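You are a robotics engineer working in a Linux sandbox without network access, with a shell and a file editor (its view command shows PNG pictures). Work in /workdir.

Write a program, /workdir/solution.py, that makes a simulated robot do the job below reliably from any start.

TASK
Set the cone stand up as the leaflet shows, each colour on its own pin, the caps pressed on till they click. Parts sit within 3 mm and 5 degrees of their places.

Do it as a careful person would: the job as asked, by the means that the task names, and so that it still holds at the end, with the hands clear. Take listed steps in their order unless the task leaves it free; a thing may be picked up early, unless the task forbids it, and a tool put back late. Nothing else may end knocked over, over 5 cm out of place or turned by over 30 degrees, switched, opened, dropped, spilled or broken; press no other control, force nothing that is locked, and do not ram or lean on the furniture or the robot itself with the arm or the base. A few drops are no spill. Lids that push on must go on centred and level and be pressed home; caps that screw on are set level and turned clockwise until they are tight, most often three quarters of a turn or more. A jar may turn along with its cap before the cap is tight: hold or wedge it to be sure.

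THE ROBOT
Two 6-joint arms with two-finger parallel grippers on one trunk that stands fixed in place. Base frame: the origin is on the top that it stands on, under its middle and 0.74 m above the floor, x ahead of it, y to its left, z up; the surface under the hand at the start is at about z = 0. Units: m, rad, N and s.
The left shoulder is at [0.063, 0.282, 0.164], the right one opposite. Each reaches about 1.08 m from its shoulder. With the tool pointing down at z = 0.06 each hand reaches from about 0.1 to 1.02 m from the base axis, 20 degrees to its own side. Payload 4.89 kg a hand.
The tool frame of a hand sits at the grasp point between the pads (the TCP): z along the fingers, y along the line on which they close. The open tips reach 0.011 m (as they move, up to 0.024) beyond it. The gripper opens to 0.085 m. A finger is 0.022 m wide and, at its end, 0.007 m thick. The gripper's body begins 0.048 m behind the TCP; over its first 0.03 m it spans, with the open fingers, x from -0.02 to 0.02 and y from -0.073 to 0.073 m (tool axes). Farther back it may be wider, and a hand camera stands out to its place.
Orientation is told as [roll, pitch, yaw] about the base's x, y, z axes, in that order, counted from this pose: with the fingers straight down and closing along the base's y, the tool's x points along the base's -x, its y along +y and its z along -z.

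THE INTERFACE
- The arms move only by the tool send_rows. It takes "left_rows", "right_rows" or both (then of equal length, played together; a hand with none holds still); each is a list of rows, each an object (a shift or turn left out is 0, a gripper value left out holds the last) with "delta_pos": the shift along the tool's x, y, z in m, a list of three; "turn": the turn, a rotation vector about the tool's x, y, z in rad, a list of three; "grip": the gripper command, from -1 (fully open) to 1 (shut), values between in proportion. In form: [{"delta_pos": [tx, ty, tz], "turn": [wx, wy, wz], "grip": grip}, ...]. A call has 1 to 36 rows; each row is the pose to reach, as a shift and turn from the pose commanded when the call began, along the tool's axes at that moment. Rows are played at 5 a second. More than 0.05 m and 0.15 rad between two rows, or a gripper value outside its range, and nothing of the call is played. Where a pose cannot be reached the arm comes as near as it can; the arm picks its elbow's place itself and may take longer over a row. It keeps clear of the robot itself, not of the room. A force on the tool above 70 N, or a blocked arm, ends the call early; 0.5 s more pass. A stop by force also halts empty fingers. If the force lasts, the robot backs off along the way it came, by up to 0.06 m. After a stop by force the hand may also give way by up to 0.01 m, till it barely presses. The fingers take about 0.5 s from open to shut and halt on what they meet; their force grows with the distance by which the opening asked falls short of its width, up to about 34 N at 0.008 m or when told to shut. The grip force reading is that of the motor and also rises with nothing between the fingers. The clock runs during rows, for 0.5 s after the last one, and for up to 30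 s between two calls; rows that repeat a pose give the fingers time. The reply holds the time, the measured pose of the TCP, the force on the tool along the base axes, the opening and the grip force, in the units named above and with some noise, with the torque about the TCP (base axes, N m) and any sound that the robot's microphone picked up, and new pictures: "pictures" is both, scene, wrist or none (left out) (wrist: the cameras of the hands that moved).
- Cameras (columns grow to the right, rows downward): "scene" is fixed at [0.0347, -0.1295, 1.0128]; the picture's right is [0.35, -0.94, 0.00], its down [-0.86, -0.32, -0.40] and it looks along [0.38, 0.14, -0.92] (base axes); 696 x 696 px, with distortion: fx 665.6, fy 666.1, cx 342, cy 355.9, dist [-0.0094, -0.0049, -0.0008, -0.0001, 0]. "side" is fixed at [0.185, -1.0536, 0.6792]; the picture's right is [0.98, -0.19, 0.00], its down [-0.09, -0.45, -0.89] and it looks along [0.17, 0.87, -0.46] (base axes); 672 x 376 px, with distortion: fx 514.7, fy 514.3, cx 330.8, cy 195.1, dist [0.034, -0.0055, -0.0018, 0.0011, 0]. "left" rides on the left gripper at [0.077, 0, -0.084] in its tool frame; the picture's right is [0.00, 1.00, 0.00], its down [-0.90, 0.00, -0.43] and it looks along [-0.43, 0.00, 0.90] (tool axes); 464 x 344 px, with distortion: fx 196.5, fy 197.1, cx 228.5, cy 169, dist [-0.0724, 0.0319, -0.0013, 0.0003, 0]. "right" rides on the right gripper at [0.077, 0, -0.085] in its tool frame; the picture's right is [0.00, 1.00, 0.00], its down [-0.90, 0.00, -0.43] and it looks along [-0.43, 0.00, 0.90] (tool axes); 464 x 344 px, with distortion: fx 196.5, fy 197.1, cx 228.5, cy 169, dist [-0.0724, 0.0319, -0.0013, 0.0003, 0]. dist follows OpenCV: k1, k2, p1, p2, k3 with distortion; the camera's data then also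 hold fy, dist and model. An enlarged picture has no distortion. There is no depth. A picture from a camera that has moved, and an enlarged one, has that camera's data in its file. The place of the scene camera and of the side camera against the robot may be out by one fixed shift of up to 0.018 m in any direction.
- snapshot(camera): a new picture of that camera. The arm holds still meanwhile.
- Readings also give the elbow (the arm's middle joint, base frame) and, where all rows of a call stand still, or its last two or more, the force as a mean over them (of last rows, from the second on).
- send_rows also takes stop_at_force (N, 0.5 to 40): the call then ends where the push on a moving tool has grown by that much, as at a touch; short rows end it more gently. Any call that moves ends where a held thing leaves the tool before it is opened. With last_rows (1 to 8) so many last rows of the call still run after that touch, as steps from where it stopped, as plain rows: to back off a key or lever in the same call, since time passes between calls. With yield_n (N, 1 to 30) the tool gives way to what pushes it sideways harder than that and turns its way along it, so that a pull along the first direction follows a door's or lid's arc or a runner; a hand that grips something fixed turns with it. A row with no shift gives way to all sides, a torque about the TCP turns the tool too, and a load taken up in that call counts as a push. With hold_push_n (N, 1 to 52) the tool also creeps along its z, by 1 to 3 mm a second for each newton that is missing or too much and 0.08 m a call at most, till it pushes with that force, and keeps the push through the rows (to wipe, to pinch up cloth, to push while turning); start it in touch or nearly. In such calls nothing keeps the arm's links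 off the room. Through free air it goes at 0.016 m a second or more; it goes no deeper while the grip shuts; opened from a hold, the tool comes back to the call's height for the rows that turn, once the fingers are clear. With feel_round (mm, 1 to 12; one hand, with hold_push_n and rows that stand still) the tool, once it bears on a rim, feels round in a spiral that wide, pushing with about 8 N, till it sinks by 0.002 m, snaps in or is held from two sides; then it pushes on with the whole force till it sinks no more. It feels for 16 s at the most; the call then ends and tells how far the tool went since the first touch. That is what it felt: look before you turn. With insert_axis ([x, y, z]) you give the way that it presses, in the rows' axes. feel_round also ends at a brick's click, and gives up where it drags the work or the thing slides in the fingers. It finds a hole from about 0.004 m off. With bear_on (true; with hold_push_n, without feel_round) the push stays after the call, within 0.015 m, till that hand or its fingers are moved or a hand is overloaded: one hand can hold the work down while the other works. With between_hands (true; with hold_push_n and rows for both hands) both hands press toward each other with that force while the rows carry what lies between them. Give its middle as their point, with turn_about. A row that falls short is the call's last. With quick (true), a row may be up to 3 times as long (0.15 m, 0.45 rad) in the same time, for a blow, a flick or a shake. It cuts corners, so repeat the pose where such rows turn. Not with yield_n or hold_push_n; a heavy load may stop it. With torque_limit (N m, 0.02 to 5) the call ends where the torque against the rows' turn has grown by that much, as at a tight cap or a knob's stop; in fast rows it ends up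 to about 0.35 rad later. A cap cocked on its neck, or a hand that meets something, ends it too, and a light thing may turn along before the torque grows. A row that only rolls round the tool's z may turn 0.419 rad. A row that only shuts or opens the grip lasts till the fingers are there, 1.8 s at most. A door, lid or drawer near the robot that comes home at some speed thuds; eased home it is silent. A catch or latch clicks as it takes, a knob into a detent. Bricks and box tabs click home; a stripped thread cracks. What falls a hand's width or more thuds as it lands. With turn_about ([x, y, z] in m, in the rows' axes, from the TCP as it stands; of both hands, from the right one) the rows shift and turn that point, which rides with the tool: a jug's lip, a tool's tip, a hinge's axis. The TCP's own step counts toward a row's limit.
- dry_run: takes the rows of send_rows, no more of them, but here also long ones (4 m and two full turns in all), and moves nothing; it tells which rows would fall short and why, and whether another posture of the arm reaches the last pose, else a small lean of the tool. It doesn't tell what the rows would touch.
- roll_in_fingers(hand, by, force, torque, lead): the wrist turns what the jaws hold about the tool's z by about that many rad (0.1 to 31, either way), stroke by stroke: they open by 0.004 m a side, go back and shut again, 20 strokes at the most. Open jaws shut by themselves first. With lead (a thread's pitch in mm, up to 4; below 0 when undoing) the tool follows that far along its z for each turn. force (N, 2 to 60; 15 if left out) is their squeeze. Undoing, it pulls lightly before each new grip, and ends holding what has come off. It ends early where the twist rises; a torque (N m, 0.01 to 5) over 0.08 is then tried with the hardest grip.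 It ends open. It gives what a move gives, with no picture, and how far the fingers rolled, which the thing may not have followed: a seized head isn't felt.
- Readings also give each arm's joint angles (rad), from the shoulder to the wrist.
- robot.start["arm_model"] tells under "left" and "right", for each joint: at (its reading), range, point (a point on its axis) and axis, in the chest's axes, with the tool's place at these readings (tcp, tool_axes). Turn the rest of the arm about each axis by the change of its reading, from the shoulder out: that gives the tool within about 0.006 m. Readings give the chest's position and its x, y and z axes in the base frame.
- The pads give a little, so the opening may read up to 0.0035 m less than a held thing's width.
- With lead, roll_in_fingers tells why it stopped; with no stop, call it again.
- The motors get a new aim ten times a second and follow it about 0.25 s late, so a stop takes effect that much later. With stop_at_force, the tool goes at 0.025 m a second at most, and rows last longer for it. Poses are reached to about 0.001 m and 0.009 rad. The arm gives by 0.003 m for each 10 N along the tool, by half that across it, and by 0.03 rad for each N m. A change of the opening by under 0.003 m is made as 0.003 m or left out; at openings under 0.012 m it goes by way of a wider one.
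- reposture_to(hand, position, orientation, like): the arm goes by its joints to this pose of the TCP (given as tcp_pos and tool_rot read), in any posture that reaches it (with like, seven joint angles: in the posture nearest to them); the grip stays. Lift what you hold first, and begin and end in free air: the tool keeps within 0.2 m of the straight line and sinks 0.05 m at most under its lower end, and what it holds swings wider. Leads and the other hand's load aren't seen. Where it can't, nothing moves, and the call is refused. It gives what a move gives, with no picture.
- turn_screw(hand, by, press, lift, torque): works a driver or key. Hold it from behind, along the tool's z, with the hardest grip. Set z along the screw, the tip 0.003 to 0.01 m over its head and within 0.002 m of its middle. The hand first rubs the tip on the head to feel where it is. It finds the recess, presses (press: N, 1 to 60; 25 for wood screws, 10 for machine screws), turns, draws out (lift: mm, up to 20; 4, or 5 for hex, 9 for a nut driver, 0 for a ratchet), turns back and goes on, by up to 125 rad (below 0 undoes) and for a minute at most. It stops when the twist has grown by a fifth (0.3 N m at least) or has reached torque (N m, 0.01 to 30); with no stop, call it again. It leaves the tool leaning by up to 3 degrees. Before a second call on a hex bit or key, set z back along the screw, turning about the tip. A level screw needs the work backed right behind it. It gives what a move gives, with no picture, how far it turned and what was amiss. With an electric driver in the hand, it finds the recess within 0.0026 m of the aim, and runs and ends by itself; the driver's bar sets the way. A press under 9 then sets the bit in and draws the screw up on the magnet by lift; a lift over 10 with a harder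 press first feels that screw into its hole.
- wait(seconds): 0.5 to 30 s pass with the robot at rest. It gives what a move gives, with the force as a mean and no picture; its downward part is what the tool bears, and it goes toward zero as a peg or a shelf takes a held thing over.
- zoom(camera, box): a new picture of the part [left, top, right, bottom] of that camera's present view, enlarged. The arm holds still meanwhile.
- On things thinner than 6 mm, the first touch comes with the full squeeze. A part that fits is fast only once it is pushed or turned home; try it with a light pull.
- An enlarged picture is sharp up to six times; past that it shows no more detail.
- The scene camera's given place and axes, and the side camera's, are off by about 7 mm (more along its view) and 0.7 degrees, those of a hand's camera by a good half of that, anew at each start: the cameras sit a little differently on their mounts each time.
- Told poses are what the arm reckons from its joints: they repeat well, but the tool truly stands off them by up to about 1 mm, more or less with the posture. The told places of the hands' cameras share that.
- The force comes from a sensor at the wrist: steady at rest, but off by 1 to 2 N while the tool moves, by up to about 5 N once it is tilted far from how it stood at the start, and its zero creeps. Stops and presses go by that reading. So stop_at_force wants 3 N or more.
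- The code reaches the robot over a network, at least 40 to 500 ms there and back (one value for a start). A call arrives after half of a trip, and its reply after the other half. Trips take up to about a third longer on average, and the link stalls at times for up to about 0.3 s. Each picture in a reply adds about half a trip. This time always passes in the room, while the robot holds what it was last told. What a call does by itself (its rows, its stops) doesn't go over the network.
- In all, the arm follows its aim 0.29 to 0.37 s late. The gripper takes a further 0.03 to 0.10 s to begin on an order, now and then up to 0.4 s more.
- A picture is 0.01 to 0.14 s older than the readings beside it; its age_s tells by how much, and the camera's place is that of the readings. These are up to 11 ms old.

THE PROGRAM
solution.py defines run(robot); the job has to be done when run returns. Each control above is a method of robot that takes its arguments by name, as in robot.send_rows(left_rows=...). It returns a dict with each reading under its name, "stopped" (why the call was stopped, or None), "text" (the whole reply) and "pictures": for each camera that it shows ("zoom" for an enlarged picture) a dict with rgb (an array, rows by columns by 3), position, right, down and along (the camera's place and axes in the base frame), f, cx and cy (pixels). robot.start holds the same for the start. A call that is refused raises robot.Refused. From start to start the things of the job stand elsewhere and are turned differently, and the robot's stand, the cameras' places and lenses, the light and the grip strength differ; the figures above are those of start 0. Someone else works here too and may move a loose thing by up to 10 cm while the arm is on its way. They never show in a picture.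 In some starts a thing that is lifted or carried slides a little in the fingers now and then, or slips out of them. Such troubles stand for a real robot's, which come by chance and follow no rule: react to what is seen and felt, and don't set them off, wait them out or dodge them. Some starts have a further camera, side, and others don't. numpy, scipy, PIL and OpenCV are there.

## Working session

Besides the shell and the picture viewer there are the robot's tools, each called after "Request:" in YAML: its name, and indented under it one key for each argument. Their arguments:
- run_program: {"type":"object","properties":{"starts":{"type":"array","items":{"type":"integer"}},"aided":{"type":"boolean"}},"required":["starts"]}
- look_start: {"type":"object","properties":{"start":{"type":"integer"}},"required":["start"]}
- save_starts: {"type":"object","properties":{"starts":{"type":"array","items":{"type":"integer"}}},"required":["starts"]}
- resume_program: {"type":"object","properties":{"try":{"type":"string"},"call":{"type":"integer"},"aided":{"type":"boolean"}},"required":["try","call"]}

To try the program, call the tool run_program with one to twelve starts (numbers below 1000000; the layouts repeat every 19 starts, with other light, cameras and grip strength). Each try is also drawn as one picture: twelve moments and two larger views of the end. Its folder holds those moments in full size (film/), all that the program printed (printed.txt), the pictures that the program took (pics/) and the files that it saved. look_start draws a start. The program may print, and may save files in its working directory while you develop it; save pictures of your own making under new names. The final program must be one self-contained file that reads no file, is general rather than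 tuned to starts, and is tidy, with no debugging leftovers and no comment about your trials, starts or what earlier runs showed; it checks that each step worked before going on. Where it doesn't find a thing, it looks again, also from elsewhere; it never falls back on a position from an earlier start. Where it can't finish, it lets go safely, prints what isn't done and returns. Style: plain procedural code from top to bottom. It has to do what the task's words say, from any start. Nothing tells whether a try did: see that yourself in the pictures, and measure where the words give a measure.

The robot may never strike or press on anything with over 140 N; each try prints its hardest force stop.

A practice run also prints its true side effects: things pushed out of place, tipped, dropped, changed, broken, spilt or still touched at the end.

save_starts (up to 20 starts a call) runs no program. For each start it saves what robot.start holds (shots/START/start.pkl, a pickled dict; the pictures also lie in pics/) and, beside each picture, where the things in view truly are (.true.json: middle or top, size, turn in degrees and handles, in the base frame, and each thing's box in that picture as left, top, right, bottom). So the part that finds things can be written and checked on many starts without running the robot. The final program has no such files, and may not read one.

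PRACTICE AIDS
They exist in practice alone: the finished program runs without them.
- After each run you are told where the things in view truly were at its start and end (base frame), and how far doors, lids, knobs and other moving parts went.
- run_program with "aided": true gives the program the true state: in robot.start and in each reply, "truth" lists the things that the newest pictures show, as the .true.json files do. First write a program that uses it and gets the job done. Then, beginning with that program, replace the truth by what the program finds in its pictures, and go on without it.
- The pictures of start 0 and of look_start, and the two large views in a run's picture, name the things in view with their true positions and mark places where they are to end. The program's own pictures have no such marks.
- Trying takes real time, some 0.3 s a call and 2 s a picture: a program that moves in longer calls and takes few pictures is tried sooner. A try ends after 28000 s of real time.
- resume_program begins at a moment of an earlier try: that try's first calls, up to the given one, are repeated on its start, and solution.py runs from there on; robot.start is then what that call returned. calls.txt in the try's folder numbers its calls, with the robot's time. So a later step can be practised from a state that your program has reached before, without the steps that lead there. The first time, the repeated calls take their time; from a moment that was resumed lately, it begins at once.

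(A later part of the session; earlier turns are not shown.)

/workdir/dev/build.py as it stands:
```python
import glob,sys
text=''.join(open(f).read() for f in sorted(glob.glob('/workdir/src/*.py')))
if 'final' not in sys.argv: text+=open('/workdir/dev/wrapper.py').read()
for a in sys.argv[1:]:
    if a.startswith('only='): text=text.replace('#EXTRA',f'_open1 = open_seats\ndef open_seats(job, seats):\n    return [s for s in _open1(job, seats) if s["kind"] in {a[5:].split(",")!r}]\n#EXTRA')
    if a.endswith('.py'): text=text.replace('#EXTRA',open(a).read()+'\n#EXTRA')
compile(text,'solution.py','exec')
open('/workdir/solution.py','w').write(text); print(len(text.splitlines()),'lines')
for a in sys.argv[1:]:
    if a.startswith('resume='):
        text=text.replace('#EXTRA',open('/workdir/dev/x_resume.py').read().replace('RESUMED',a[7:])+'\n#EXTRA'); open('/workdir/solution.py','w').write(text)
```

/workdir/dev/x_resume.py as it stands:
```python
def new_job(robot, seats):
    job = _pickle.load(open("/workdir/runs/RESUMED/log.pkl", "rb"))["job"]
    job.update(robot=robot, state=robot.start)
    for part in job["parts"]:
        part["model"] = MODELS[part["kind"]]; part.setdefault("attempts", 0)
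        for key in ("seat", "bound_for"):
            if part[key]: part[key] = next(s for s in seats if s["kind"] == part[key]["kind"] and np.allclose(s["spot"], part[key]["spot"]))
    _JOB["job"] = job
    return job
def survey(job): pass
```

Request:
run_program:
  starts: [93,94,95,96,97,98,99,100,101,102,103,104]

```text
start 93: the program ran to its end; ended at 844 s after 611 calls; force stops 0; side effects: none; picture: runs/031_start93/film.png
truly, at the start (base frame, m): stand base middle [0.359, -0.018, 0.073], turned -90.0 degrees; cone holder middle [0.369, 0.32, 0.021], turned 11.0 degrees; red thread cone middle [0.173, -0.044, 0.057], turned -14.0 degrees; cone holder middle [0.295, 0.157, 0.021], turned -88.0 degrees; teal thread cone middle [0.281, -0.405, 0.057], turned -76.0 degrees; cone holder middle [0.512, -0.109, 0.021], turned -99.0 degrees; yellow thread cone middle [0.535, -0.206, 0.057], turned 110.0 degrees; square mast middle [0.244, -0.03, 0.006], turned 55.0 degrees; thread guide middle [0.48, 0.219, 0.022], turned -73.0 degrees; cone cap middle [0.218, 0.159, 0.007], turned -95.0 degrees; cone cap middle [0.187, -0.218, 0.007], turned -52.0 degrees; cone cap middle [0.334, -0.302, 0.007], turned -166.0 degrees; leaflet middle [0.635, 0.26, 0.133], turned -90.0 degrees; press spindle middle [0.398, -0.55, 0.069], turned -90.0 degrees
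truly, at the end (base frame, m): stand base middle [0.359, -0.018, 0.073], turned -90.0 degrees; cone holder middle [0.341, 0.064, 0.039], turned 139.0 degrees; red thread cone middle [0.341, 0.063, 0.079], turned -29.0 degrees; cone holder middle [0.341, -0.018, 0.039], turned -141.0 degrees; teal thread cone middle [0.34, -0.018, 0.079], turned 78.0 degrees; cone holder middle [0.341, -0.1, 0.039], turned 107.0 degrees; yellow thread cone middle [0.341, -0.1, 0.079], turned 107.0 degrees; square mast middle [0.403, -0.018, 0.143], turned 90.0 degrees; thread guide middle [0.403, -0.018, 0.265], turned 91.0 degrees; cone cap middle [0.341, -0.018, 0.142], turned -6.0 degrees; cone cap middle [0.341, -0.1, 0.142], turned -10.0 degrees; cone cap middle [0.341, 0.064, 0.142], turned -153.0 degrees; press spindle middle [0.398, -0.55, 0.069], turned -90.0 degrees; leaflet middle [0.635, 0.26, 0.133], turned -90.0 degrees
The cone stand is set up.

start 94: the program ran to its end; ended at 830 s after 614 calls; force stops 0; side effects: none; picture: runs/031_start94/film.png
truly, at the start (base frame, m): stand base middle [0.357, 0.071, 0.073], turned -83.0 degrees; cone holder middle [0.235, 0.353, 0.021], turned -21.0 degrees; red thread cone middle [0.461, -0.216, 0.057], turned 43.0 degrees; cone holder middle [0.338, 0.372, 0.021], turned -104.0 degrees; teal thread cone middle [0.182, 0.187, 0.057], turned 106.0 degrees; cone holder middle [0.397, 0.29, 0.021], turned -72.0 degrees; yellow thread cone middle [0.496, -0.102, 0.057], turned -67.0 degrees; square mast middle [0.249, 0.103, 0.006], turned 59.0 degrees; thread guide middle [0.467, 0.357, 0.022], turned -84.0 degrees; cone cap middle [0.288, -0.114, 0.007], turned 139.0 degrees; cone cap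 middle [0.112, 0.079, 0.007], turned -83.0 degrees; cone cap middle [0.308, -0.331, 0.007], turned -97.0 degrees; leaflet middle [0.633, 0.344, 0.133], turned -90.0 degrees; press spindle middle [0.398, -0.45, 0.069], turned -90.0 degrees
truly, at the end (base frame, m): stand base middle [0.357, 0.071, 0.073], turned -83.0 degrees; cone holder middle [0.338, 0.068, 0.039], turned -30.0 degrees; red thread cone middle [0.327, 0.149, 0.079], turned 112.0 degrees; cone holder middle [0.35, -0.013, 0.039], turned 93.0 degrees; teal thread cone middle [0.34, 0.067, 0.079], turned -177.0 degrees; cone holder middle [0.328, 0.15, 0.039], turned -33.0 degrees; yellow thread cone middle [0.35, -0.012, 0.079], turned -108.0 degrees; square mast middle [0.4, 0.076, 0.143], turned 98.0 degrees; thread guide middle [0.401, 0.076, 0.265], turned 98.0 degrees; cone cap middle [0.329, 0.15, 0.142], turned 98.0 degrees; cone cap middle [0.339, 0.068, 0.142], turned 137.0 degrees; cone cap middle [0.349, -0.013, 0.142], turned 71.0 degrees; press spindle middle [0.398, -0.45, 0.069], turned -90.0 degrees; leaflet middle [0.633, 0.344, 0.133], turned -90.0 degrees
The cone stand is set up.

start 95: the program ran to its end; ended at 964 s after 627 calls; force stops 0; side effects: none; picture: runs/031_start95/film.png
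truly, at the start (base frame, m): stand base middle [0.353, 0.01, 0.073], turned -90.0 degrees; cone holder middle [0.092, 0.195, 0.021], turned -113.0 degrees; red thread cone middle [0.517, -0.029, 0.057], turned -141.0 degrees; cone holder middle [0.316, 0.291, 0.021], turned -27.0 degrees; teal thread cone middle [0.111, -0.031, 0.057], turned -62.0 degrees; cone holder middle [0.438, 0.181, 0.021], turned -85.0 degrees; yellow thread cone middle [0.266, -0.274, 0.057], turned 65.0 degrees; square mast middle [0.214, -0.033, 0.006], turned 68.0 degrees; thread guide middle [0.419, 0.393, 0.022], turned 66.0 degrees; cone cap middle [0.493, 0.046, 0.007], turned -91.0 degrees; cone cap middle [0.487, -0.18, 0.007], turned 73.0 degrees; cone cap middle [0.42, -0.164, 0.007], turned -101.0 degrees; leaflet middle [0.585, 0.31, 0.133], turned -90.0 degrees
truly, at the end (base frame, m): stand base middle [0.353, 0.01, 0.073], turned -90.0 degrees; cone holder middle [0.335, -0.072, 0.039], turned -150.0 degrees; red thread cone middle [0.336, 0.09, 0.079], turned -97.0 degrees; cone holder middle [0.335, 0.092, 0.039], turned -8.0 degrees; teal thread cone middle [0.334, 0.009, 0.079], turned -128.0 degrees; cone holder middle [0.335, 0.01, 0.039], turned -165.0 degrees; yellow thread cone middle [0.334, -0.073, 0.079], turned 88.0 degrees; square mast middle [0.397, 0.01, 0.143], turned -90.0 degrees; thread guide middle [0.397, 0.01, 0.265], turned -90.0 degrees; cone cap middle [0.336, 0.092, 0.142], turned -39.0 degrees; cone cap middle [0.335, -0.072, 0.142], turned 37.0 degrees; cone cap middle [0.335, 0.01, 0.142], turned 57.0 degrees; leaflet middle [0.585, 0.31, 0.133], turned -90.0 degrees; press spindle middle [0.348, -0.5, 0.069], turned -90.0 degrees
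the cap is not where it was; trying again
The cone stand is set up.

start 96: the program ran to its end; ended at 809 s after 603 calls; force stops 0; side effects: none; picture: runs/031_start96/film.png
truly, at the start (base frame, m): stand base middle [0.363, 0.001, 0.073], turned -91.0 degrees; cone holder middle [0.385, 0.209, 0.021], turned -57.0 degrees; red thread cone middle [0.552, -0.125, 0.057], turned 151.0 degrees; cone holder middle [0.181, 0.211, 0.021], turned -105.0 degrees; teal thread cone middle [0.104, 0.022, 0.057], turned -175.0 degrees; cone holder middle [0.48, 0.002, 0.021], turned -166.0 degrees; yellow thread cone middle [0.238, -0.227, 0.057], turned -135.0 degrees; square mast middle [0.231, -0.014, 0.006], turned 69.0 degrees; thread guide middle [0.377, 0.395, 0.022], turned -107.0 degrees; cone cap middle [0.028, -0.236, 0.007], turned 105.0 degrees; cone cap middle [0.127, 0.13, 0.007], turned -166.0 degrees; cone cap middle [0.344, -0.409, 0.007], turned -19.0 degrees; leaflet middle [0.585, 0.31, 0.133], turned -90.0 degrees; press spindle middle [0.348, -0.5, 0.069], turned -90.0 degrees; press frame middle [0.358, -0.66, 0.073], turned -90.0 degrees
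truly, at the end (base frame, m): stand base middle [0.363, 0.001, 0.073], turned -91.0 degrees; cone holder middle [0.347, 0.083, 0.039], turned -102.0 degrees; red thread cone middle [0.347, 0.082, 0.079], turned 170.0 degrees; cone holder middle [0.345, 0.001, 0.039], turned 55.0 degrees; teal thread cone middle [0.345, -0.001, 0.079], turned 83.0 degrees; cone holder middle [0.345, -0.081, 0.039], turned 97.0 degrees; yellow thread cone middle [0.344, -0.082, 0.079], turned -75.0 degrees; square mast middle [0.407, 0.0, 0.143], turned -91.0 degrees; thread guide middle [0.408, 0.0, 0.265], turned 89.0 degrees; cone cap middle [0.344, -0.081, 0.142], turned 154.0 degrees; cone cap middle [0.345, 0.001, 0.142], turned -66.0 degrees; cone cap middle [0.347, 0.083, 0.142], turned -162.0 degrees; leaflet middle [0.585, 0.31, 0.133], turned -90.0 degrees; press spindle middle [0.348, -0.5, 0.069], turned -90.0 degrees
The cone stand is set up.

start 97: the program ran to its end; ended at 801 s after 599 calls; force stops 0; side effects: none; picture: runs/031_start97/film.png
truly, at the start (base frame, m): stand base middle [0.362, 0.012, 0.073], turned -81.0 degrees; cone holder middle [0.291, 0.341, 0.021], turned -123.0 degrees; red thread cone middle [0.4, -0.195, 0.057], turned -157.0 degrees; cone holder middle [0.383, 0.312, 0.021], turned -5.0 degrees; teal thread cone middle [0.605, -0.218, 0.057], turned 8.0 degrees; cone holder middle [0.173, 0.09, 0.021], turned 163.0 degrees; yellow thread cone middle [0.526, -0.071, 0.057], turned -43.0 degrees; square mast middle [0.248, 0.045, 0.006], turned 56.0 degrees; thread guide middle [0.471, 0.256, 0.022], turned -95.0 degrees; cone cap middle [0.207, -0.239, 0.007], turned 65.0 degrees; cone cap middle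 [0.303, -0.378, 0.007], turned -26.0 degrees; cone cap middle [0.465, -0.29, 0.007], turned 91.0 degrees; leaflet middle [0.615, 0.267, 0.133], turned -88.0 degrees; press spindle middle [0.398, -0.5, 0.069], turned -90.0 degrees
truly, at the end (base frame, m): stand base middle [0.362, 0.012, 0.073], turned -81.0 degrees; cone holder middle [0.357, -0.071, 0.039], turned 89.0 degrees; red thread cone middle [0.33, 0.092, 0.079], turned -140.0 degrees; cone holder middle [0.331, 0.091, 0.039], turned 78.0 degrees; teal thread cone middle [0.345, 0.011, 0.079], turned -24.0 degrees; cone holder middle [0.344, 0.009, 0.039], turned 143.0 degrees; yellow thread cone middle [0.358, -0.07, 0.079], turned -106.0 degrees; square mast middle [0.406, 0.019, 0.143], turned -171.0 degrees; thread guide middle [0.405, 0.019, 0.265], turned -81.0 degrees; cone cap middle [0.344, 0.009, 0.142], turned -82.0 degrees; cone cap middle [0.331, 0.09, 0.142], turned -134.0 degrees; cone cap middle [0.357, -0.072, 0.142], turned 63.0 degrees; press spindle middle [0.398, -0.5, 0.069], turned -90.0 degrees; leaflet middle [0.615, 0.267, 0.133], turned -88.0 degrees; punch die middle [0.288, -0.455, 0.015], turned -90.0 degrees
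The cone stand is set up.

start 98: the program ran to its end; ended at 830 s after 636 calls; force stops 0; side effects: none; picture: runs/031_start98/film.png
truly, at the start (base frame, m): stand base middle [0.403, -0.04, 0.073], turned -90.0 degrees; cone holder middle [0.181, -0.019, 0.021], turned 162.0 degrees; red thread cone middle [0.551, -0.141, 0.057], turned 13.0 degrees; cone holder middle [0.335, 0.189, 0.021], turned 64.0 degrees; teal thread cone middle [0.164, 0.11, 0.057], turned -157.0 degrees; cone holder middle [0.585, -0.039, 0.021], turned -155.0 degrees; yellow thread cone middle [0.329, -0.375, 0.057], turned 51.0 degrees; square mast middle [0.249, 0.055, 0.006], turned 60.0 degrees; thread guide middle [0.301, 0.306, 0.022], turned 26.0 degrees; cone cap middle [0.421, -0.358, 0.007], turned 105.0 degrees; cone cap middle [0.117, -0.216, 0.007], turned 79.0 degrees; cone cap middle [0.301, -0.199, 0.007], turned 22.0 degrees; press spindle middle [0.398, -0.55, 0.069], turned -90.0 degrees; leaflet middle [0.598, 0.238, 0.133], turned -87.0 degrees; press frame middle [0.408, -0.71, 0.073], turned -90.0 degrees; punch die middle [0.288, -0.505, 0.015], turned -90.0 degrees
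truly, at the end (base frame, m): stand base middle [0.403, -0.04, 0.073], turned -90.0 degrees; cone holder middle [0.385, -0.04, 0.039], turned 149.0 degrees; red thread cone middle [0.385, 0.042, 0.079], turned -55.0 degrees; cone holder middle [0.386, 0.042, 0.039], turned 83.0 degrees; teal thread cone middle [0.386, -0.04, 0.079], turned -154.0 degrees; cone holder middle [0.385, -0.122, 0.039], turned -107.0 degrees; yellow thread cone middle [0.384, -0.124, 0.079], turned 143.0 degrees; square mast middle [0.447, -0.04, 0.143], turned -90.0 degrees; thread guide middle [0.447, -0.04, 0.265], turned 90.0 degrees; cone cap middle [0.385, 0.042, 0.142], turned 121.0 degrees; cone cap middle [0.385, -0.04, 0.142], turned -60.0 degrees; cone cap middle [0.385, -0.122, 0.142], turned -76.0 degrees; leaflet middle [0.598, 0.238, 0.133], turned -87.0 degrees
the holder is not where it was; trying again
The cone stand is set up.

start 99: the program ran to its end; ended at 854 s after 628 calls; force stops 0; side effects: none; picture: runs/031_start99/film.png
truly, at the start (base frame, m): stand base middle [0.353, 0.06, 0.073], turned -90.0 degrees; cone holder middle [0.168, 0.313, 0.021], turned -170.0 degrees; red thread cone middle [0.13, -0.241, 0.057], turned -11.0 degrees; cone holder middle [0.108, -0.034, 0.021], turned -92.0 degrees; teal thread cone middle [0.328, -0.318, 0.057], turned -172.0 degrees; cone holder middle [0.554, 0.046, 0.021], turned 63.0 degrees; yellow thread cone middle [0.406, -0.178, 0.057], turned 143.0 degrees; square mast middle [0.198, 0.138, 0.006], turned 50.0 degrees; thread guide middle [0.342, 0.25, 0.022], turned 19.0 degrees; cone cap middle [0.219, -0.094, 0.007], turned -133.0 degrees; cone cap middle [0.323, -0.171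, 0.007], turned 46.0 degrees; cone cap middle [0.482, 0.003, 0.007], turned -22.0 degrees; leaflet middle [0.585, 0.36, 0.133], turned -90.0 degrees; press spindle middle [0.348, -0.45, 0.069], turned -90.0 degrees; punch die middle [0.238, -0.405, 0.015], turned -90.0 degrees
truly, at the end (base frame, m): stand base middle [0.353, 0.06, 0.073], turned -90.0 degrees; cone holder middle [0.335, 0.061, 0.039], turned 76.0 degrees; red thread cone middle [0.335, 0.141, 0.079], turned -80.0 degrees; cone holder middle [0.335, 0.142, 0.039], turned -53.0 degrees; teal thread cone middle [0.335, 0.06, 0.079], turned -33.0 degrees; cone holder middle [0.335, -0.022, 0.039], turned 69.0 degrees; yellow thread cone middle [0.335, -0.021, 0.079], turned -6.0 degrees; square mast middle [0.397, 0.06, 0.143], turned -90.0 degrees; thread guide middle [0.397, 0.06, 0.265], turned -89.0 degrees; cone cap middle [0.335, -0.022, 0.142], turned 147.0 degrees; cone cap middle [0.335, 0.142, 0.142], turned 28.0 degrees; cone cap middle [0.335, 0.06, 0.142], turned -131.0 degrees; leaflet middle [0.585, 0.36, 0.133], turned -90.0 degrees; press spindle middle [0.348, -0.45, 0.069], turned -90.0 degrees
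the yellow cone is not where it was; trying again
The cone stand is set up.

start 100: the program ran to its end; ended at 932 s after 669 calls; force stops 0; side effects: none; picture: runs/031_start100/film.png
truly, at the start (base frame, m): stand base middle [0.454, -0.078, 0.073], turned 9.0 degrees; cone holder middle [0.34, 0.12, 0.021], turned 173.0 degrees; red thread cone middle [0.472, -0.384, 0.057], turned -18.0 degrees; cone holder middle [0.377, 0.233, 0.021], turned -12.0 degrees; teal thread cone middle [0.14, -0.205, 0.057], turned 134.0 degrees; cone holder middle [0.248, 0.225, 0.021], turned 66.0 degrees; yellow thread cone middle [0.281, -0.265, 0.057], turned -115.0 degrees; square mast middle [0.223, 0.032, 0.006], turned 39.0 degrees; thread guide middle [0.473, 0.139, 0.022], turned -85.0 degrees; cone cap middle [0.377, -0.237, 0.007], turned -81.0 degrees; cone cap middle [0.448, -0.232, 0.007], turned -109.0 degrees; cone cap middle [0.567, -0.231, 0.007], turned -60.0 degrees; press spindle middle [0.398, -0.55, 0.069], turned -90.0 degrees; punch die middle [0.288, -0.505, 0.015], turned -90.0 degrees; cup die middle [0.288, -0.58, 0.01], turned -90.0 degrees; leaflet middle [0.614, 0.311, 0.133], turned -91.0 degrees
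truly, at the end (base frame, m): stand base middle [0.454, -0.078, 0.073], turned 9.0 degrees; cone holder middle [0.538, -0.083, 0.039], turned 137.0 degrees; red thread cone middle [0.375, -0.106, 0.079], turned 10.0 degrees; cone holder middle [0.376, -0.107, 0.039], turned 82.0 degrees; teal thread cone middle [0.457, -0.094, 0.079], turned 125.0 degrees; cone holder middle [0.456, -0.095, 0.039], turned -2.0 degrees; yellow thread cone middle [0.537, -0.084, 0.079], turned -38.0 degrees; square mast middle [0.448, -0.034, 0.143], turned -81.0 degrees; thread guide middle [0.448, -0.034, 0.265], turned 8.0 degrees; cone cap middle [0.538, -0.083, 0.142], turned -40.0 degrees; cone cap middle [0.457, -0.095, 0.142], turned 133.0 degrees; cone cap middle [0.376, -0.108, 0.142], turned -38.0 degrees; press spindle middle [0.398, -0.55, 0.069], turned -90.0 degrees; leaflet middle [0.614, 0.311, 0.133], turned -91.0 degrees
the holder is not where it was; trying again
the cap slipped out of the left hand; trying again
The cone stand is set up.

start 101: the program ran to its end; ended at 963 s after 641 calls; force stops 0; side effects: none; picture: runs/031_start101/film.png
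truly, at the start (base frame, m): stand base middle [0.317, 0.009, 0.073], turned -177.0 degrees; cone holder middle [0.057, 0.128, 0.021], turned 4.0 degrees; red thread cone middle [0.265, -0.257, 0.057], turned 161.0 degrees; cone holder middle [0.222, 0.355, 0.021], turned -136.0 degrees; teal thread cone middle [0.462, -0.135, 0.057], turned -76.0 degrees; cone holder middle [0.215, 0.145, 0.021], turned -130.0 degrees; yellow thread cone middle [0.072, -0.095, 0.057], turned -169.0 degrees; square mast middle [0.143, 0.138, 0.006], turned 54.0 degrees; thread guide middle [0.349, 0.256, 0.022], turned -100.0 degrees; cone cap middle [0.169, -0.151, 0.007], turned -17.0 degrees; cone cap middle [0.109, -0.291, 0.007], turned 3.0 degrees; cone cap middle [0.171, -0.276, 0.007], turned 19.0 degrees; leaflet middle [0.518, 0.396, 0.133], turned -93.0 degrees
truly, at the end (base frame, m): stand base middle [0.317, 0.009, 0.073], turned -177.0 degrees; cone holder middle [0.399, 0.032, 0.039], turned -61.0 degrees; red thread cone middle [0.398, 0.03, 0.079], turned 101.0 degrees; cone holder middle [0.234, 0.024, 0.039], turned 75.0 degrees; teal thread cone middle [0.316, 0.028, 0.079], turned -85.0 degrees; cone holder middle [0.317, 0.028, 0.039], turned -26.0 degrees; yellow thread cone middle [0.233, 0.023, 0.079], turned 112.0 degrees; square mast middle [0.319, -0.035, 0.143], turned 93.0 degrees; thread guide middle [0.319, -0.034, 0.265], turned 3.0 degrees; cone cap middle [0.398, 0.032, 0.142], turned -77.0 degrees; cone cap middle [0.234, 0.023, 0.142], turned 139.0 degrees; cone cap middle [0.316, 0.027, 0.142], turned 168.0 degrees; leaflet middle [0.518, 0.396, 0.133], turned -93.0 degrees; press spindle middle [0.298, -0.45, 0.069], turned -90.0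 degrees
the base had to be looked for; trying again
The cone stand is set up.

start 102: the program ran to its end; ended at 1086 s after 728 calls; force stops 0; side effects: none; picture: runs/031_start102/film.png
truly, at the start (base frame, m): stand base middle [0.4, -0.046, 0.073], turned -104.0 degrees; cone holder middle [0.237, 0.25, 0.021], turned 102.0 degrees; red thread cone middle [0.452, -0.33, 0.057], turned -8.0 degrees; cone holder middle [0.39, 0.259, 0.021], turned 152.0 degrees; teal thread cone middle [0.119, -0.221, 0.057], turned 96.0 degrees; cone holder middle [0.141, -0.016, 0.021], turned -80.0 degrees; yellow thread cone middle [0.489, -0.238, 0.057], turned 168.0 degrees; square mast middle [0.246, -0.029, 0.006], turned 61.0 degrees; thread guide middle [0.478, 0.215, 0.022], turned -90.0 degrees; cone cap middle [0.45, -0.419, 0.007], turned 20.0 degrees; cone cap middle [0.609, -0.101, 0.007], turned 180.0 degrees; cone cap middle [0.267, -0.259, 0.007], turned 69.0 degrees; leaflet middle [0.613, 0.319, 0.133], turned -89.0 degrees; punch die middle [0.288, -0.505, 0.015], turned -90.0 degrees; press spindle middle [0.398, -0.55, 0.069], turned -90.0 degrees
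truly, at the end (base frame, m): stand base middle [0.4, -0.046, 0.073], turned -104.0 degrees; cone holder middle [0.382, -0.041, 0.039], turned 67.0 degrees; red thread cone middle [0.404, 0.037, 0.079], turned 166.0 degrees; cone holder middle [0.402, 0.038, 0.039], turned -144.0 degrees; teal thread cone middle [0.382, -0.042, 0.079], turned -179.0 degrees; cone holder middle [0.363, -0.121, 0.039], turned -70.0 degrees; yellow thread cone middle [0.364, -0.12, 0.079], turned 124.0 degrees; square mast middle [0.443, -0.056, 0.143], turned 165.0 degrees; thread guide middle [0.442, -0.056, 0.265], turned -105.0 degrees; cone cap middle [0.363, -0.121, 0.142], turned 16.0 degrees; cone cap middle [0.403, 0.038, 0.142], turned 142.0 degrees; cone cap middle [0.383, -0.041, 0.142], turned -66.0 degrees
something has been moved; trying again
the cap slipped out of the left hand; trying again
the mast slipped out of the left hand; trying again
The cone stand is set up.

start 103: the program ran to its end; ended at 928 s after 596 calls; force stops 0; side effects: none; picture: runs/031_start103/film.png
truly, at the start (base frame, m): stand base middle [0.353, 0.01, 0.073], turned -90.0 degrees; cone holder middle [0.474, 0.041, 0.021], turned 156.0 degrees; red thread cone middle [0.126, -0.051, 0.057], turned 112.0 degrees; cone holder middle [0.178, 0.264, 0.021], turned -63.0 degrees; teal thread cone middle [0.366, -0.337, 0.057], turned 12.0 degrees; cone holder middle [0.301, 0.26, 0.021], turned -104.0 degrees; yellow thread cone middle [0.324, -0.216, 0.057], turned -47.0 degrees; square mast middle [0.216, 0.082, 0.006], turned 68.0 degrees; thread guide middle [0.398, 0.292, 0.022], turned 65.0 degrees; cone cap middle [0.238, -0.14, 0.007], turned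 -140.0 degrees; cone cap middle [0.476, -0.126, 0.007], turned 7.0 degrees; cone cap middle [0.121, 0.154, 0.007], turned -172.0 degrees; leaflet middle [0.585, 0.31, 0.133], turned -90.0 degrees
truly, at the end (base frame, m): stand base middle [0.353, 0.01, 0.073], turned -90.0 degrees; cone holder middle [0.335, -0.072, 0.039], turned 148.0 degrees; red thread cone middle [0.335, 0.093, 0.079], turned 119.0 degrees; cone holder middle [0.335, 0.009, 0.039], turned 172.0 degrees; teal thread cone middle [0.335, 0.01, 0.079], turned -106.0 degrees; cone holder middle [0.335, 0.092, 0.039], turned -50.0 degrees; yellow thread cone middle [0.335, -0.071, 0.079], turned -78.0 degrees; square mast middle [0.397, 0.01, 0.143], turned -90.0 degrees; thread guide middle [0.397, 0.009, 0.265], turned -90.0 degrees; cone cap middle [0.335, 0.01, 0.142], turned 140.0 degrees; cone cap middle [0.335, -0.072, 0.142], turned -86.0 degrees; cone cap middle [0.335, 0.092, 0.142], turned -54.0 degrees; leaflet middle [0.585, 0.31, 0.133], turned -90.0 degrees
The cone stand is set up.

start 104: the program ran to its end; ended at 825 s after 641 calls; force stops 0; side effects: none; picture: runs/031_start104/film.png
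truly, at the start (base frame, m): stand base middle [0.365, 0.07, 0.073], turned -83.0 degrees; cone holder middle [0.367, 0.289, 0.021], turned 150.0 degrees; red thread cone middle [0.165, -0.149, 0.057], turned 58.0 degrees; cone holder middle [0.338, 0.446, 0.021], turned 177.0 degrees; teal thread cone middle [0.188, 0.163, 0.057], turned -79.0 degrees; cone holder middle [0.543, 0.056, 0.021], turned -179.0 degrees; yellow thread cone middle [0.494, -0.15, 0.057], turned 137.0 degrees; square mast middle [0.259, 0.088, 0.006], turned 57.0 degrees; thread guide middle [0.459, 0.372, 0.022], turned -103.0 degrees; cone cap middle [0.271, -0.221, 0.007], turned -174.0 degrees; cone cap middle [0.075, -0.176, 0.007], turned 113.0 degrees; cone cap middle [0.447, -0.228, 0.007], turned 159.0 degrees; leaflet middle [0.614, 0.354, 0.133], turned -91.0 degrees; press spindle middle [0.398, -0.45, 0.069], turned -90.0 degrees
truly, at the end (base frame, m): stand base middle [0.365, 0.07, 0.073], turned -83.0 degrees; cone holder middle [0.338, 0.15, 0.039], turned -150.0 degrees; red thread cone middle [0.338, 0.149, 0.079], turned -15.0 degrees; cone holder middle [0.347, 0.068, 0.039], turned -96.0 degrees; teal thread cone middle [0.347, 0.069, 0.079], turned -138.0 degrees; cone holder middle [0.357, -0.013, 0.039], turned -8.0 degrees; yellow thread cone middle [0.357, -0.014, 0.079], turned 84.0 degrees; square mast middle [0.409, 0.076, 0.143], turned -173.0 degrees; thread guide middle [0.409, 0.076, 0.265], turned 97.0 degrees; cone cap middle [0.338, 0.15, 0.142], turned -80.0 degrees; cone cap middle [0.347, 0.068, 0.142], turned 11.0 degrees; cone cap middle [0.357, -0.013, 0.142], turned 138.0 degrees; leaflet middle [0.614, 0.354, 0.133], turned -91.0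 degrees; press spindle middle [0.398, -0.45, 0.069], turned -90.0 degrees
the holder is not where it was; trying again
The cone stand is set up.
```

```bash
cd /workdir && python3 dev/build.py final && wc -l solution.py && python3 -m py_compile solution.py && grep -n "dev\b\|open(\|pickle\|truth" solution.py | head; ls runs | tail -20
```

```text
2000 lines
2000 solution.py
029_start85
029_start86
030_start87
030_start88
030_start89
030_start90
030_start91
030_start92
031_start100
031_start101
031_start102
031_start103
031_start104
031_start93
031_start94
031_start95
031_start96
031_start97
031_start98
031_start99
```

```bash
cd /workdir && ls runs/031*101* runs/031*102* | head -40; cat runs/031*101*/printed.txt; cat runs/031*102*/printed.txt
```

```text
runs/031_start101:
calls.txt
dev.log
film
film.png
log.pkl
pics
printed.txt
solution.py

runs/031_start102:
calls.txt
dev.log
film
film.png
log.pkl
pics
printed.txt
solution.py
the base had to be looked for; trying again
The cone stand is set up.
something has been moved; trying again
the cap slipped out of the left hand; trying again
the mast slipped out of the left hand; trying again
The cone stand is set up.
```

```bash
cd /workdir && cat runs/031_start101/dev.log | cut -c1-220 | head -120
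```

```text
[22|33] calib left True 8 sup 0.86 [-0.7 -1.1  5.5]mm [-4.1  5.7 -1.6]mrad [0. 0. 0.]mm [0. 0. 0.]mrad [316.7   7.5   0.2]
[22|33] calib right True 8 sup 0.88 [-0.7 -1.1  5.5]mm [-4.1  5.7 -1.6]mrad [  1.3   9.  -10.3]mm [-2.3  2.8  6.9]mrad [316.9   7.3  -0.1]
[42|69] calib left True 5 sup 0.91 [-0.3 -0.5  6.6]mm [ 0.7  3.8 -1.8]mrad [  1.3   9.  -10.3]mm [-2.3  2.8  6.9]mrad [316.1   8.3  -0.3]
[63|98] calib right True 5 sup 0.92 [-0.3 -0.5  6.6]mm [ 0.7  3.8 -1.8]mrad [  2.8   8.  -10.4]mm [-3.  -0.6  8. ]mrad [316.6   8.1  -0.2]
[63|98] FILL holder black [-82. -18.] real 72s
[63|98]   plans [ 56.9 126.2  20.1] ['0.58 left 35 True']
[70|107]   m#0 holder 0.88/1 [-0.6  0.8 -0.2] [0 0 0] 
[73|112]   m#1 holder 0.85/1 [0.1 0.2 0. ] [0 1 0] 
[79|121]   m#2 holder* 0.88/1 [ 0.4 -0.4 -0. ] [0 2 0] 
[86|130]   m#3 holder* 0.90/2 [-0.9 -0.8 -0.8] [ 0 -4  0] 
[93|136]   m#4 base 0.93/1 [-0.2  0.3  0.2] [0 1 2] 
[94|136]   m#6 holder* 0.87/1 [-0.4 -0.1  0.4] [0 0 0] 
[100|146]   down 20.2 stop=False F=[-0.2, 1.0, -0.3] B[-81.5 -18.1 150.5]
[106|156]   down 10.4 stop=False F=[0.9, 0.4, -0.7] B[-82.6 -17.8 140.8]
[108|165]   down 116.8 stop=False F=[-2.3, 0.8, 0.6] B[-82.6 -18.1  24.1]
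[109|168]   down 15.1 stop=True F=[-0.4, 0.2, 0.4] B[-82.7 -18.   17.8]
[112|172]   m#7 holder 0.86/1 [ 0.6 -0.1 -0.8] [0 0 0] B[-82.6 -17.9  17.2]
[113|172]   m#8 base 0.93/1 [-0.3  0.  -0.3] [0 1 0] 
[113|172] FILL holder black [  0. -18.] real 106s
[113|172]   plans [214.1 143.2  20.2] ['0.70 left 35 True']
[120|180]   m#9 holder 0.82/1 [-0.3  1.  -0.3] [0 0 0] 
[123|185]   m#10 holder 0.86/1 [0.2 0.1 0. ] [0 1 0] 
[128|193]   m#11 holder* 0.88/1 [ 0.1 -0.4 -0.2] [-1  2 -1] 
[133|202]   m#12 holder* 0.48/5 [-0.2  1.9  0.5] [-36  16 -25] 
[134|202]   m#13 holder* 0.88/5 [0.2 2.  0.2] [-5  3 -3] 
[141|208]   m#14 base 0.92/1 [ 0.2 -0.5  0.2] [-2 -1 -1] 
[142|208]   m#16 holder* 0.82/1 [-0.1 -0.2  0.1] [ 1 -1  1] 
[148|219]   down 20.9 stop=False F=[0.1, 0.5, 0.8] B[ -0.  -17.5 150.5]
[154|228]   down 11.1 stop=False F=[-0.7, 1.2, 1.1] B[ -0.1 -18.6 139.8]
[156|238]   down 115.8 stop=False F=[-0.5, 1.1, 0.3] B[ -0.3 -19.1  24.1]
[157|241]   down 15.1 stop=True F=[0.5, 1.4, 0.9] B[ -0.2 -18.9  17.9]
[160|244]   m#17 holder 0.84/1 [-0.2  1.  -0.5] [1 1 0] B[  0.1 -19.   17.5]
[161|244]   m#18 base 0.92/1 [-0.4  0.1  0.3] [-1  0  0] 
[161|244] FILL holder black [ 82. -18.] real 141s
[161|244]   plans [221.7 353.   20.4] ['0.59 left 35 True']
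[169|258]   m#19 holder 0.87/1 [-0.4  0.8 -0.1] [0 0 0] 
[172|263]   m#20 holder 0.84/1 [ 0.   0.2 -0.2] [0 0 0] 
[177|271]   m#21 holder* 0.85/3 [ 0.5 -1.5  0.4] [-1  1 -1] 
[182|281]   m#22 holder* 0.87/4 [-0.9  2.8 -0.3] [-4  1 -3] 
[189|287]   m#23 base 0.94/1 [ 0.2  0.1 -0. ] [ 0 -1  0] 
[190|287]   m#25 holder* 0.86/1 [ 0.6 -0.3 -0.6] [0 0 0] 
[196|298]   down 21.9 stop=False F=[-0.1, -0.2, 1.0] B[ 82.2 -18.4 149.9]
[202|308]   down 10.2 stop=False F=[-0.2, 0.0, 1.1] B[ 81.9 -18.2 140.5]
[204|317]   down 116.5 stop=False F=[0.5, -0.2, 1.0] B[ 82.4 -18.8  23.4]
[205|320]   down 14.4 stop=True F=[0.2, -0.7, 2.6] B[ 82.5 -18.7  18.7]
[208|324]   m#26 holder 0.85/1 [-0.8  0.4 -0.7] [0 1 0] B[ 82.8 -18.4  17.3]
[209|324]   m#27 base 0.93/1 [ 0.1  0.  -0.2] [0 0 0] 
[209|324] FILL cone red [-82. -18.] real 179s
[209|324]   plans [ 264.2 -260.2   51.4] ['0.90 left 45 True']
[216|340]   m#28 cone 0.89/1 [ 0.1  2.1 -0.1] [0 0 0] 
[219|346]   m#29 cone 0.85/1 [-0.2  0.2 -0.2] [ 0  0 -1] 
[224|354]   m#30 cone* 0.83/1 [ 1.  -0.6  0.4] [2 4 2] 
[228|359]   m#31 cone* 0.83/1 [-0.6 -0.3 -0.8] [-2  2 -2] 
[235|365]   m#32 base 0.91/1 [-0.3 -0.2 -0.5] [1 1 0] 
[236|365]   m#34 cone* 0.82/1 [-0.7 -0.3  0.2] [ 0 -1  0] 
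[242|376]   down 21.1 stop=False F=[1.0, 1.0, -1.5] B[-82.  -18.5 150.3]
[248|385]   down 10.7 stop=False F=[0.7, 0.6, -1.0] B[-82.2 -17.8 139.8]
[250|395]   down 111.6 stop=False F=[0.4, 1.0, -1.0] B[-82.  -17.7  28.3]
[251|398]   down 15.1 stop=True F=[1.0, 1.2, 0.5] B[-81.9 -17.9  22.3]
[254|401]   m#35 cone 0.88/1 [ 0.4 -1.1 -0.5] [0 0 0] B[-82.4 -16.9  21.7]
[255|401]   m#36 base 0.88/1 [0.1 0.2 0.1] [1 1 1] 
[255|401] FILL cone teal [  0. -18.] real 215s
[255|401]   plans [ 461.7 -138.1   51.4] ['0.38 right 0 True']
[263|412]   m#37 cone 0.85/4 [-0.3  1.5  0. ] [ 1 -3  2] 
[266|418]   m#38 cone 0.84/1 [-0.1  0.1 -0.1] [ 0 -1  2] 
[271|426]   m#39 cone* 0.86/1 [-0.4 -0.6 -0.2] [-1 -3  0] 
[276|433]   m#40 cone* 0.86/1 [-0.3 -0.1 -0.3] [-1 -1  0] 
[283|438]   m#41 base 0.90/1 [0.  0.3 1.2] [ 1 -1 -1] 
[284|438]   m#43 cone* 0.87/1 [ 0.7 -0.1  0.1] [1 2 0] 
[290|449]   down 20.0 stop=False F=[-0.5, 0.6, -0.5] B[  0.2 -18.  150.2]
[296|458]   down 9.7 stop=False F=[-1.5, 0.9, -0.3] B[ -0.3 -18.6 141. ]
[298|468]   down 112.8 stop=False F=[-1.0, 0.8, 0.1] B[ -0.7 -18.3  28.9]
[299|471]   down 15.7 stop=True F=[-0.6, 1.1, 2.2] B[ -0.7 -18.6  22. ]
[302|474]   m#44 cone 0.88/1 [ 0.8  0.8 -0.9] [ 3 -7  0] B[ -0.8 -18.8  21.3]
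[303|474]   m#45 base 0.89/1 [ 0.2 -0.2 -0.7] [ 1 -1 -1] 
[303|474] FILL cone yellow [ 82. -18.] real 250s
[303|474]   plans [ 71.  -98.   51.2] ['0.49 right 0 True']
[308|481]   m#46 cone 0.82/1 [-0.4  1.8 -0.1] [ 1  1 -1] 
[311|486]   m#47 cone 0.84/1 [ 0.1 -0.2  0. ] [ 1  0 -1] 
[316|494]   m#48 cone* 0.90/1 [-0.7  0.9 -0. ] [ 3 -7  0] 
[321|501]   m#49 cone* 0.83/1 [ 0.5 -2.  -0.2] [2 0 0] 
[328|507]   m#50 base 0.96/1 [0.3 0.1 0.7] [ 0  0 -1] 
[329|507]   m#52 cone* 0.84/1 [-0.4  0.2 -0. ] [0 0 0] 
[335|518]   down 20.2 stop=False F=[-1.6, -0.2, 0.3] B[ 81.7 -17.8 150.6]
[341|527]   down 10.4 stop=False F=[-1.8, 0.2, -0.1] B[ 82.  -18.4 140.6]
[343|536]   down 112.4 stop=False F=[-1.0, 0.4, 0.0] B[ 82.1 -18.1  28. ]
[344|540]   down 14.8 stop=True F=[-1.0, 0.4, 1.2] B[ 82.  -18.4  21.7]
[347|543]   m#53 cone 0.90/1 [-0.8  0.3 -0.8] [ 3 -6  0] B[ 82.8 -18.3  21.4]
[348|543]   m#54 base 0.89/1 [-0.2 -0.4 -0.6] [0 0 0] 
[348|543] FILL cap orange [-82. -18.] real 281s
[348|543]   plans [ 168.6 -152.8    6.6] ['0.82 left 0 True']
[356|555]   m#55 cap 0.98/1 [-0.5  0.7  0. ] [0 0 0] 
[359|560]   m#56 cap 0.96/1 [ 0.1 -0.   0.1] [-1  0  0] 
[364|568]   m#57 cap* 0.92/1 [-0.1 -1.3 -0.1] [-9 -5  0] 
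[367|572]   m#58 cap* 0.87/1 [-1.1  1.   0.2] [-5  7  0] 
[374|578]   m#59 base 0.89/1 [-0.6  0.9  0.9] [1 2 0] 
[375|578]   m#61 cap* 0.87/1 [ 0.3 -0.3  0.2] [-3 -2  0] 
[378|585]   down 20.2 stop=False F=[0.7, 0.7, 1.1] B[-82.1 -17.8 150.7]
[384|595]   down 10.2 stop=False F=[0.6, -0.4, 1.4] B[-81.8 -18.2 140.6]
[385|595]   reply None snap [-3.6, 3.3, 19.5] [0.3986, 0.0308, 0.1599] 0.032
[386|600]   down 14.4 stop=False F=[0.1, 0.4, 1.6] B[-82.3 -17.8 133.6]
[389|603]   m#62 cap 0.89/1 [ 0.2  0.1 -0.5] [-2 -2  0] B[-82.2 -18.1 134.7]
[390|603]   m#63 base 0.92/1 [ 0.   0.  -0.1] [0 0 3] 
[390|603] FILL cap orange [  0. -18.] real 311s
[390|603]   plans [ 170.2 -277.5    6.7] ['1.34 left 0 True']
[398|618]   m#64 cap 0.97/1 [-0.9  0.6 -0. ] [0 0 0] 
[401|623]   m#65 cap 0.91/1 [0.1 0.1 0.1] [0 0 0] 
[406|631]   m#66 cap* 0.92/1 [0.  0.9 0.1] [-7 -2  0] 
[410|639]   m#67 cap* 0.94/1 [ 2.  -1.1  0.3] [4 3 0] 
[417|645]   m#68 base 0.91/1 [ 0.1 -0.3 -0.6] [-2 -1  1] 
[418|645]   m#70 cap* 0.93/1 [ 0.3  0.4 -0.5] [0 3 0] 
[424|656]   down 22.5 stop=False F=[0.8, -0.3, 1.2] B[ -0.  -17.3 149.8]
[430|665]   down 9.7 stop=False F=[1.0, 1.6, 3.5] B[ -0.4 -17.7 140.5]
[431|665]   reply None snap [-0.9, 5.9, 19.5] [0.3178, 0.0274, 0.1578] 0.032
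[432|670]   down 14.3 stop=False F=[5.7, 0.7, 1.3] B[ -0.8 -18.4 132.7]
[435|673]   m#71 cap 0.87/1 [ 0.2  0.2 -0.1] [-2  0  0] B[ -0.2 -18.2 135.1]
[436|673]   m#72 base 0.98/1 [-0.  -0.1 -0.2] [ 0  0 -1] 
[436|673] FILL cap orange [ 82. -18.] real 345s
[436|673]   plans [ 108.5 -293.2    6.8] ['1.45 left 20 True']
[441|681]   m#73 cap 0.91/1 [-0.6  0.9 -0.2] [0 0 0] 
```

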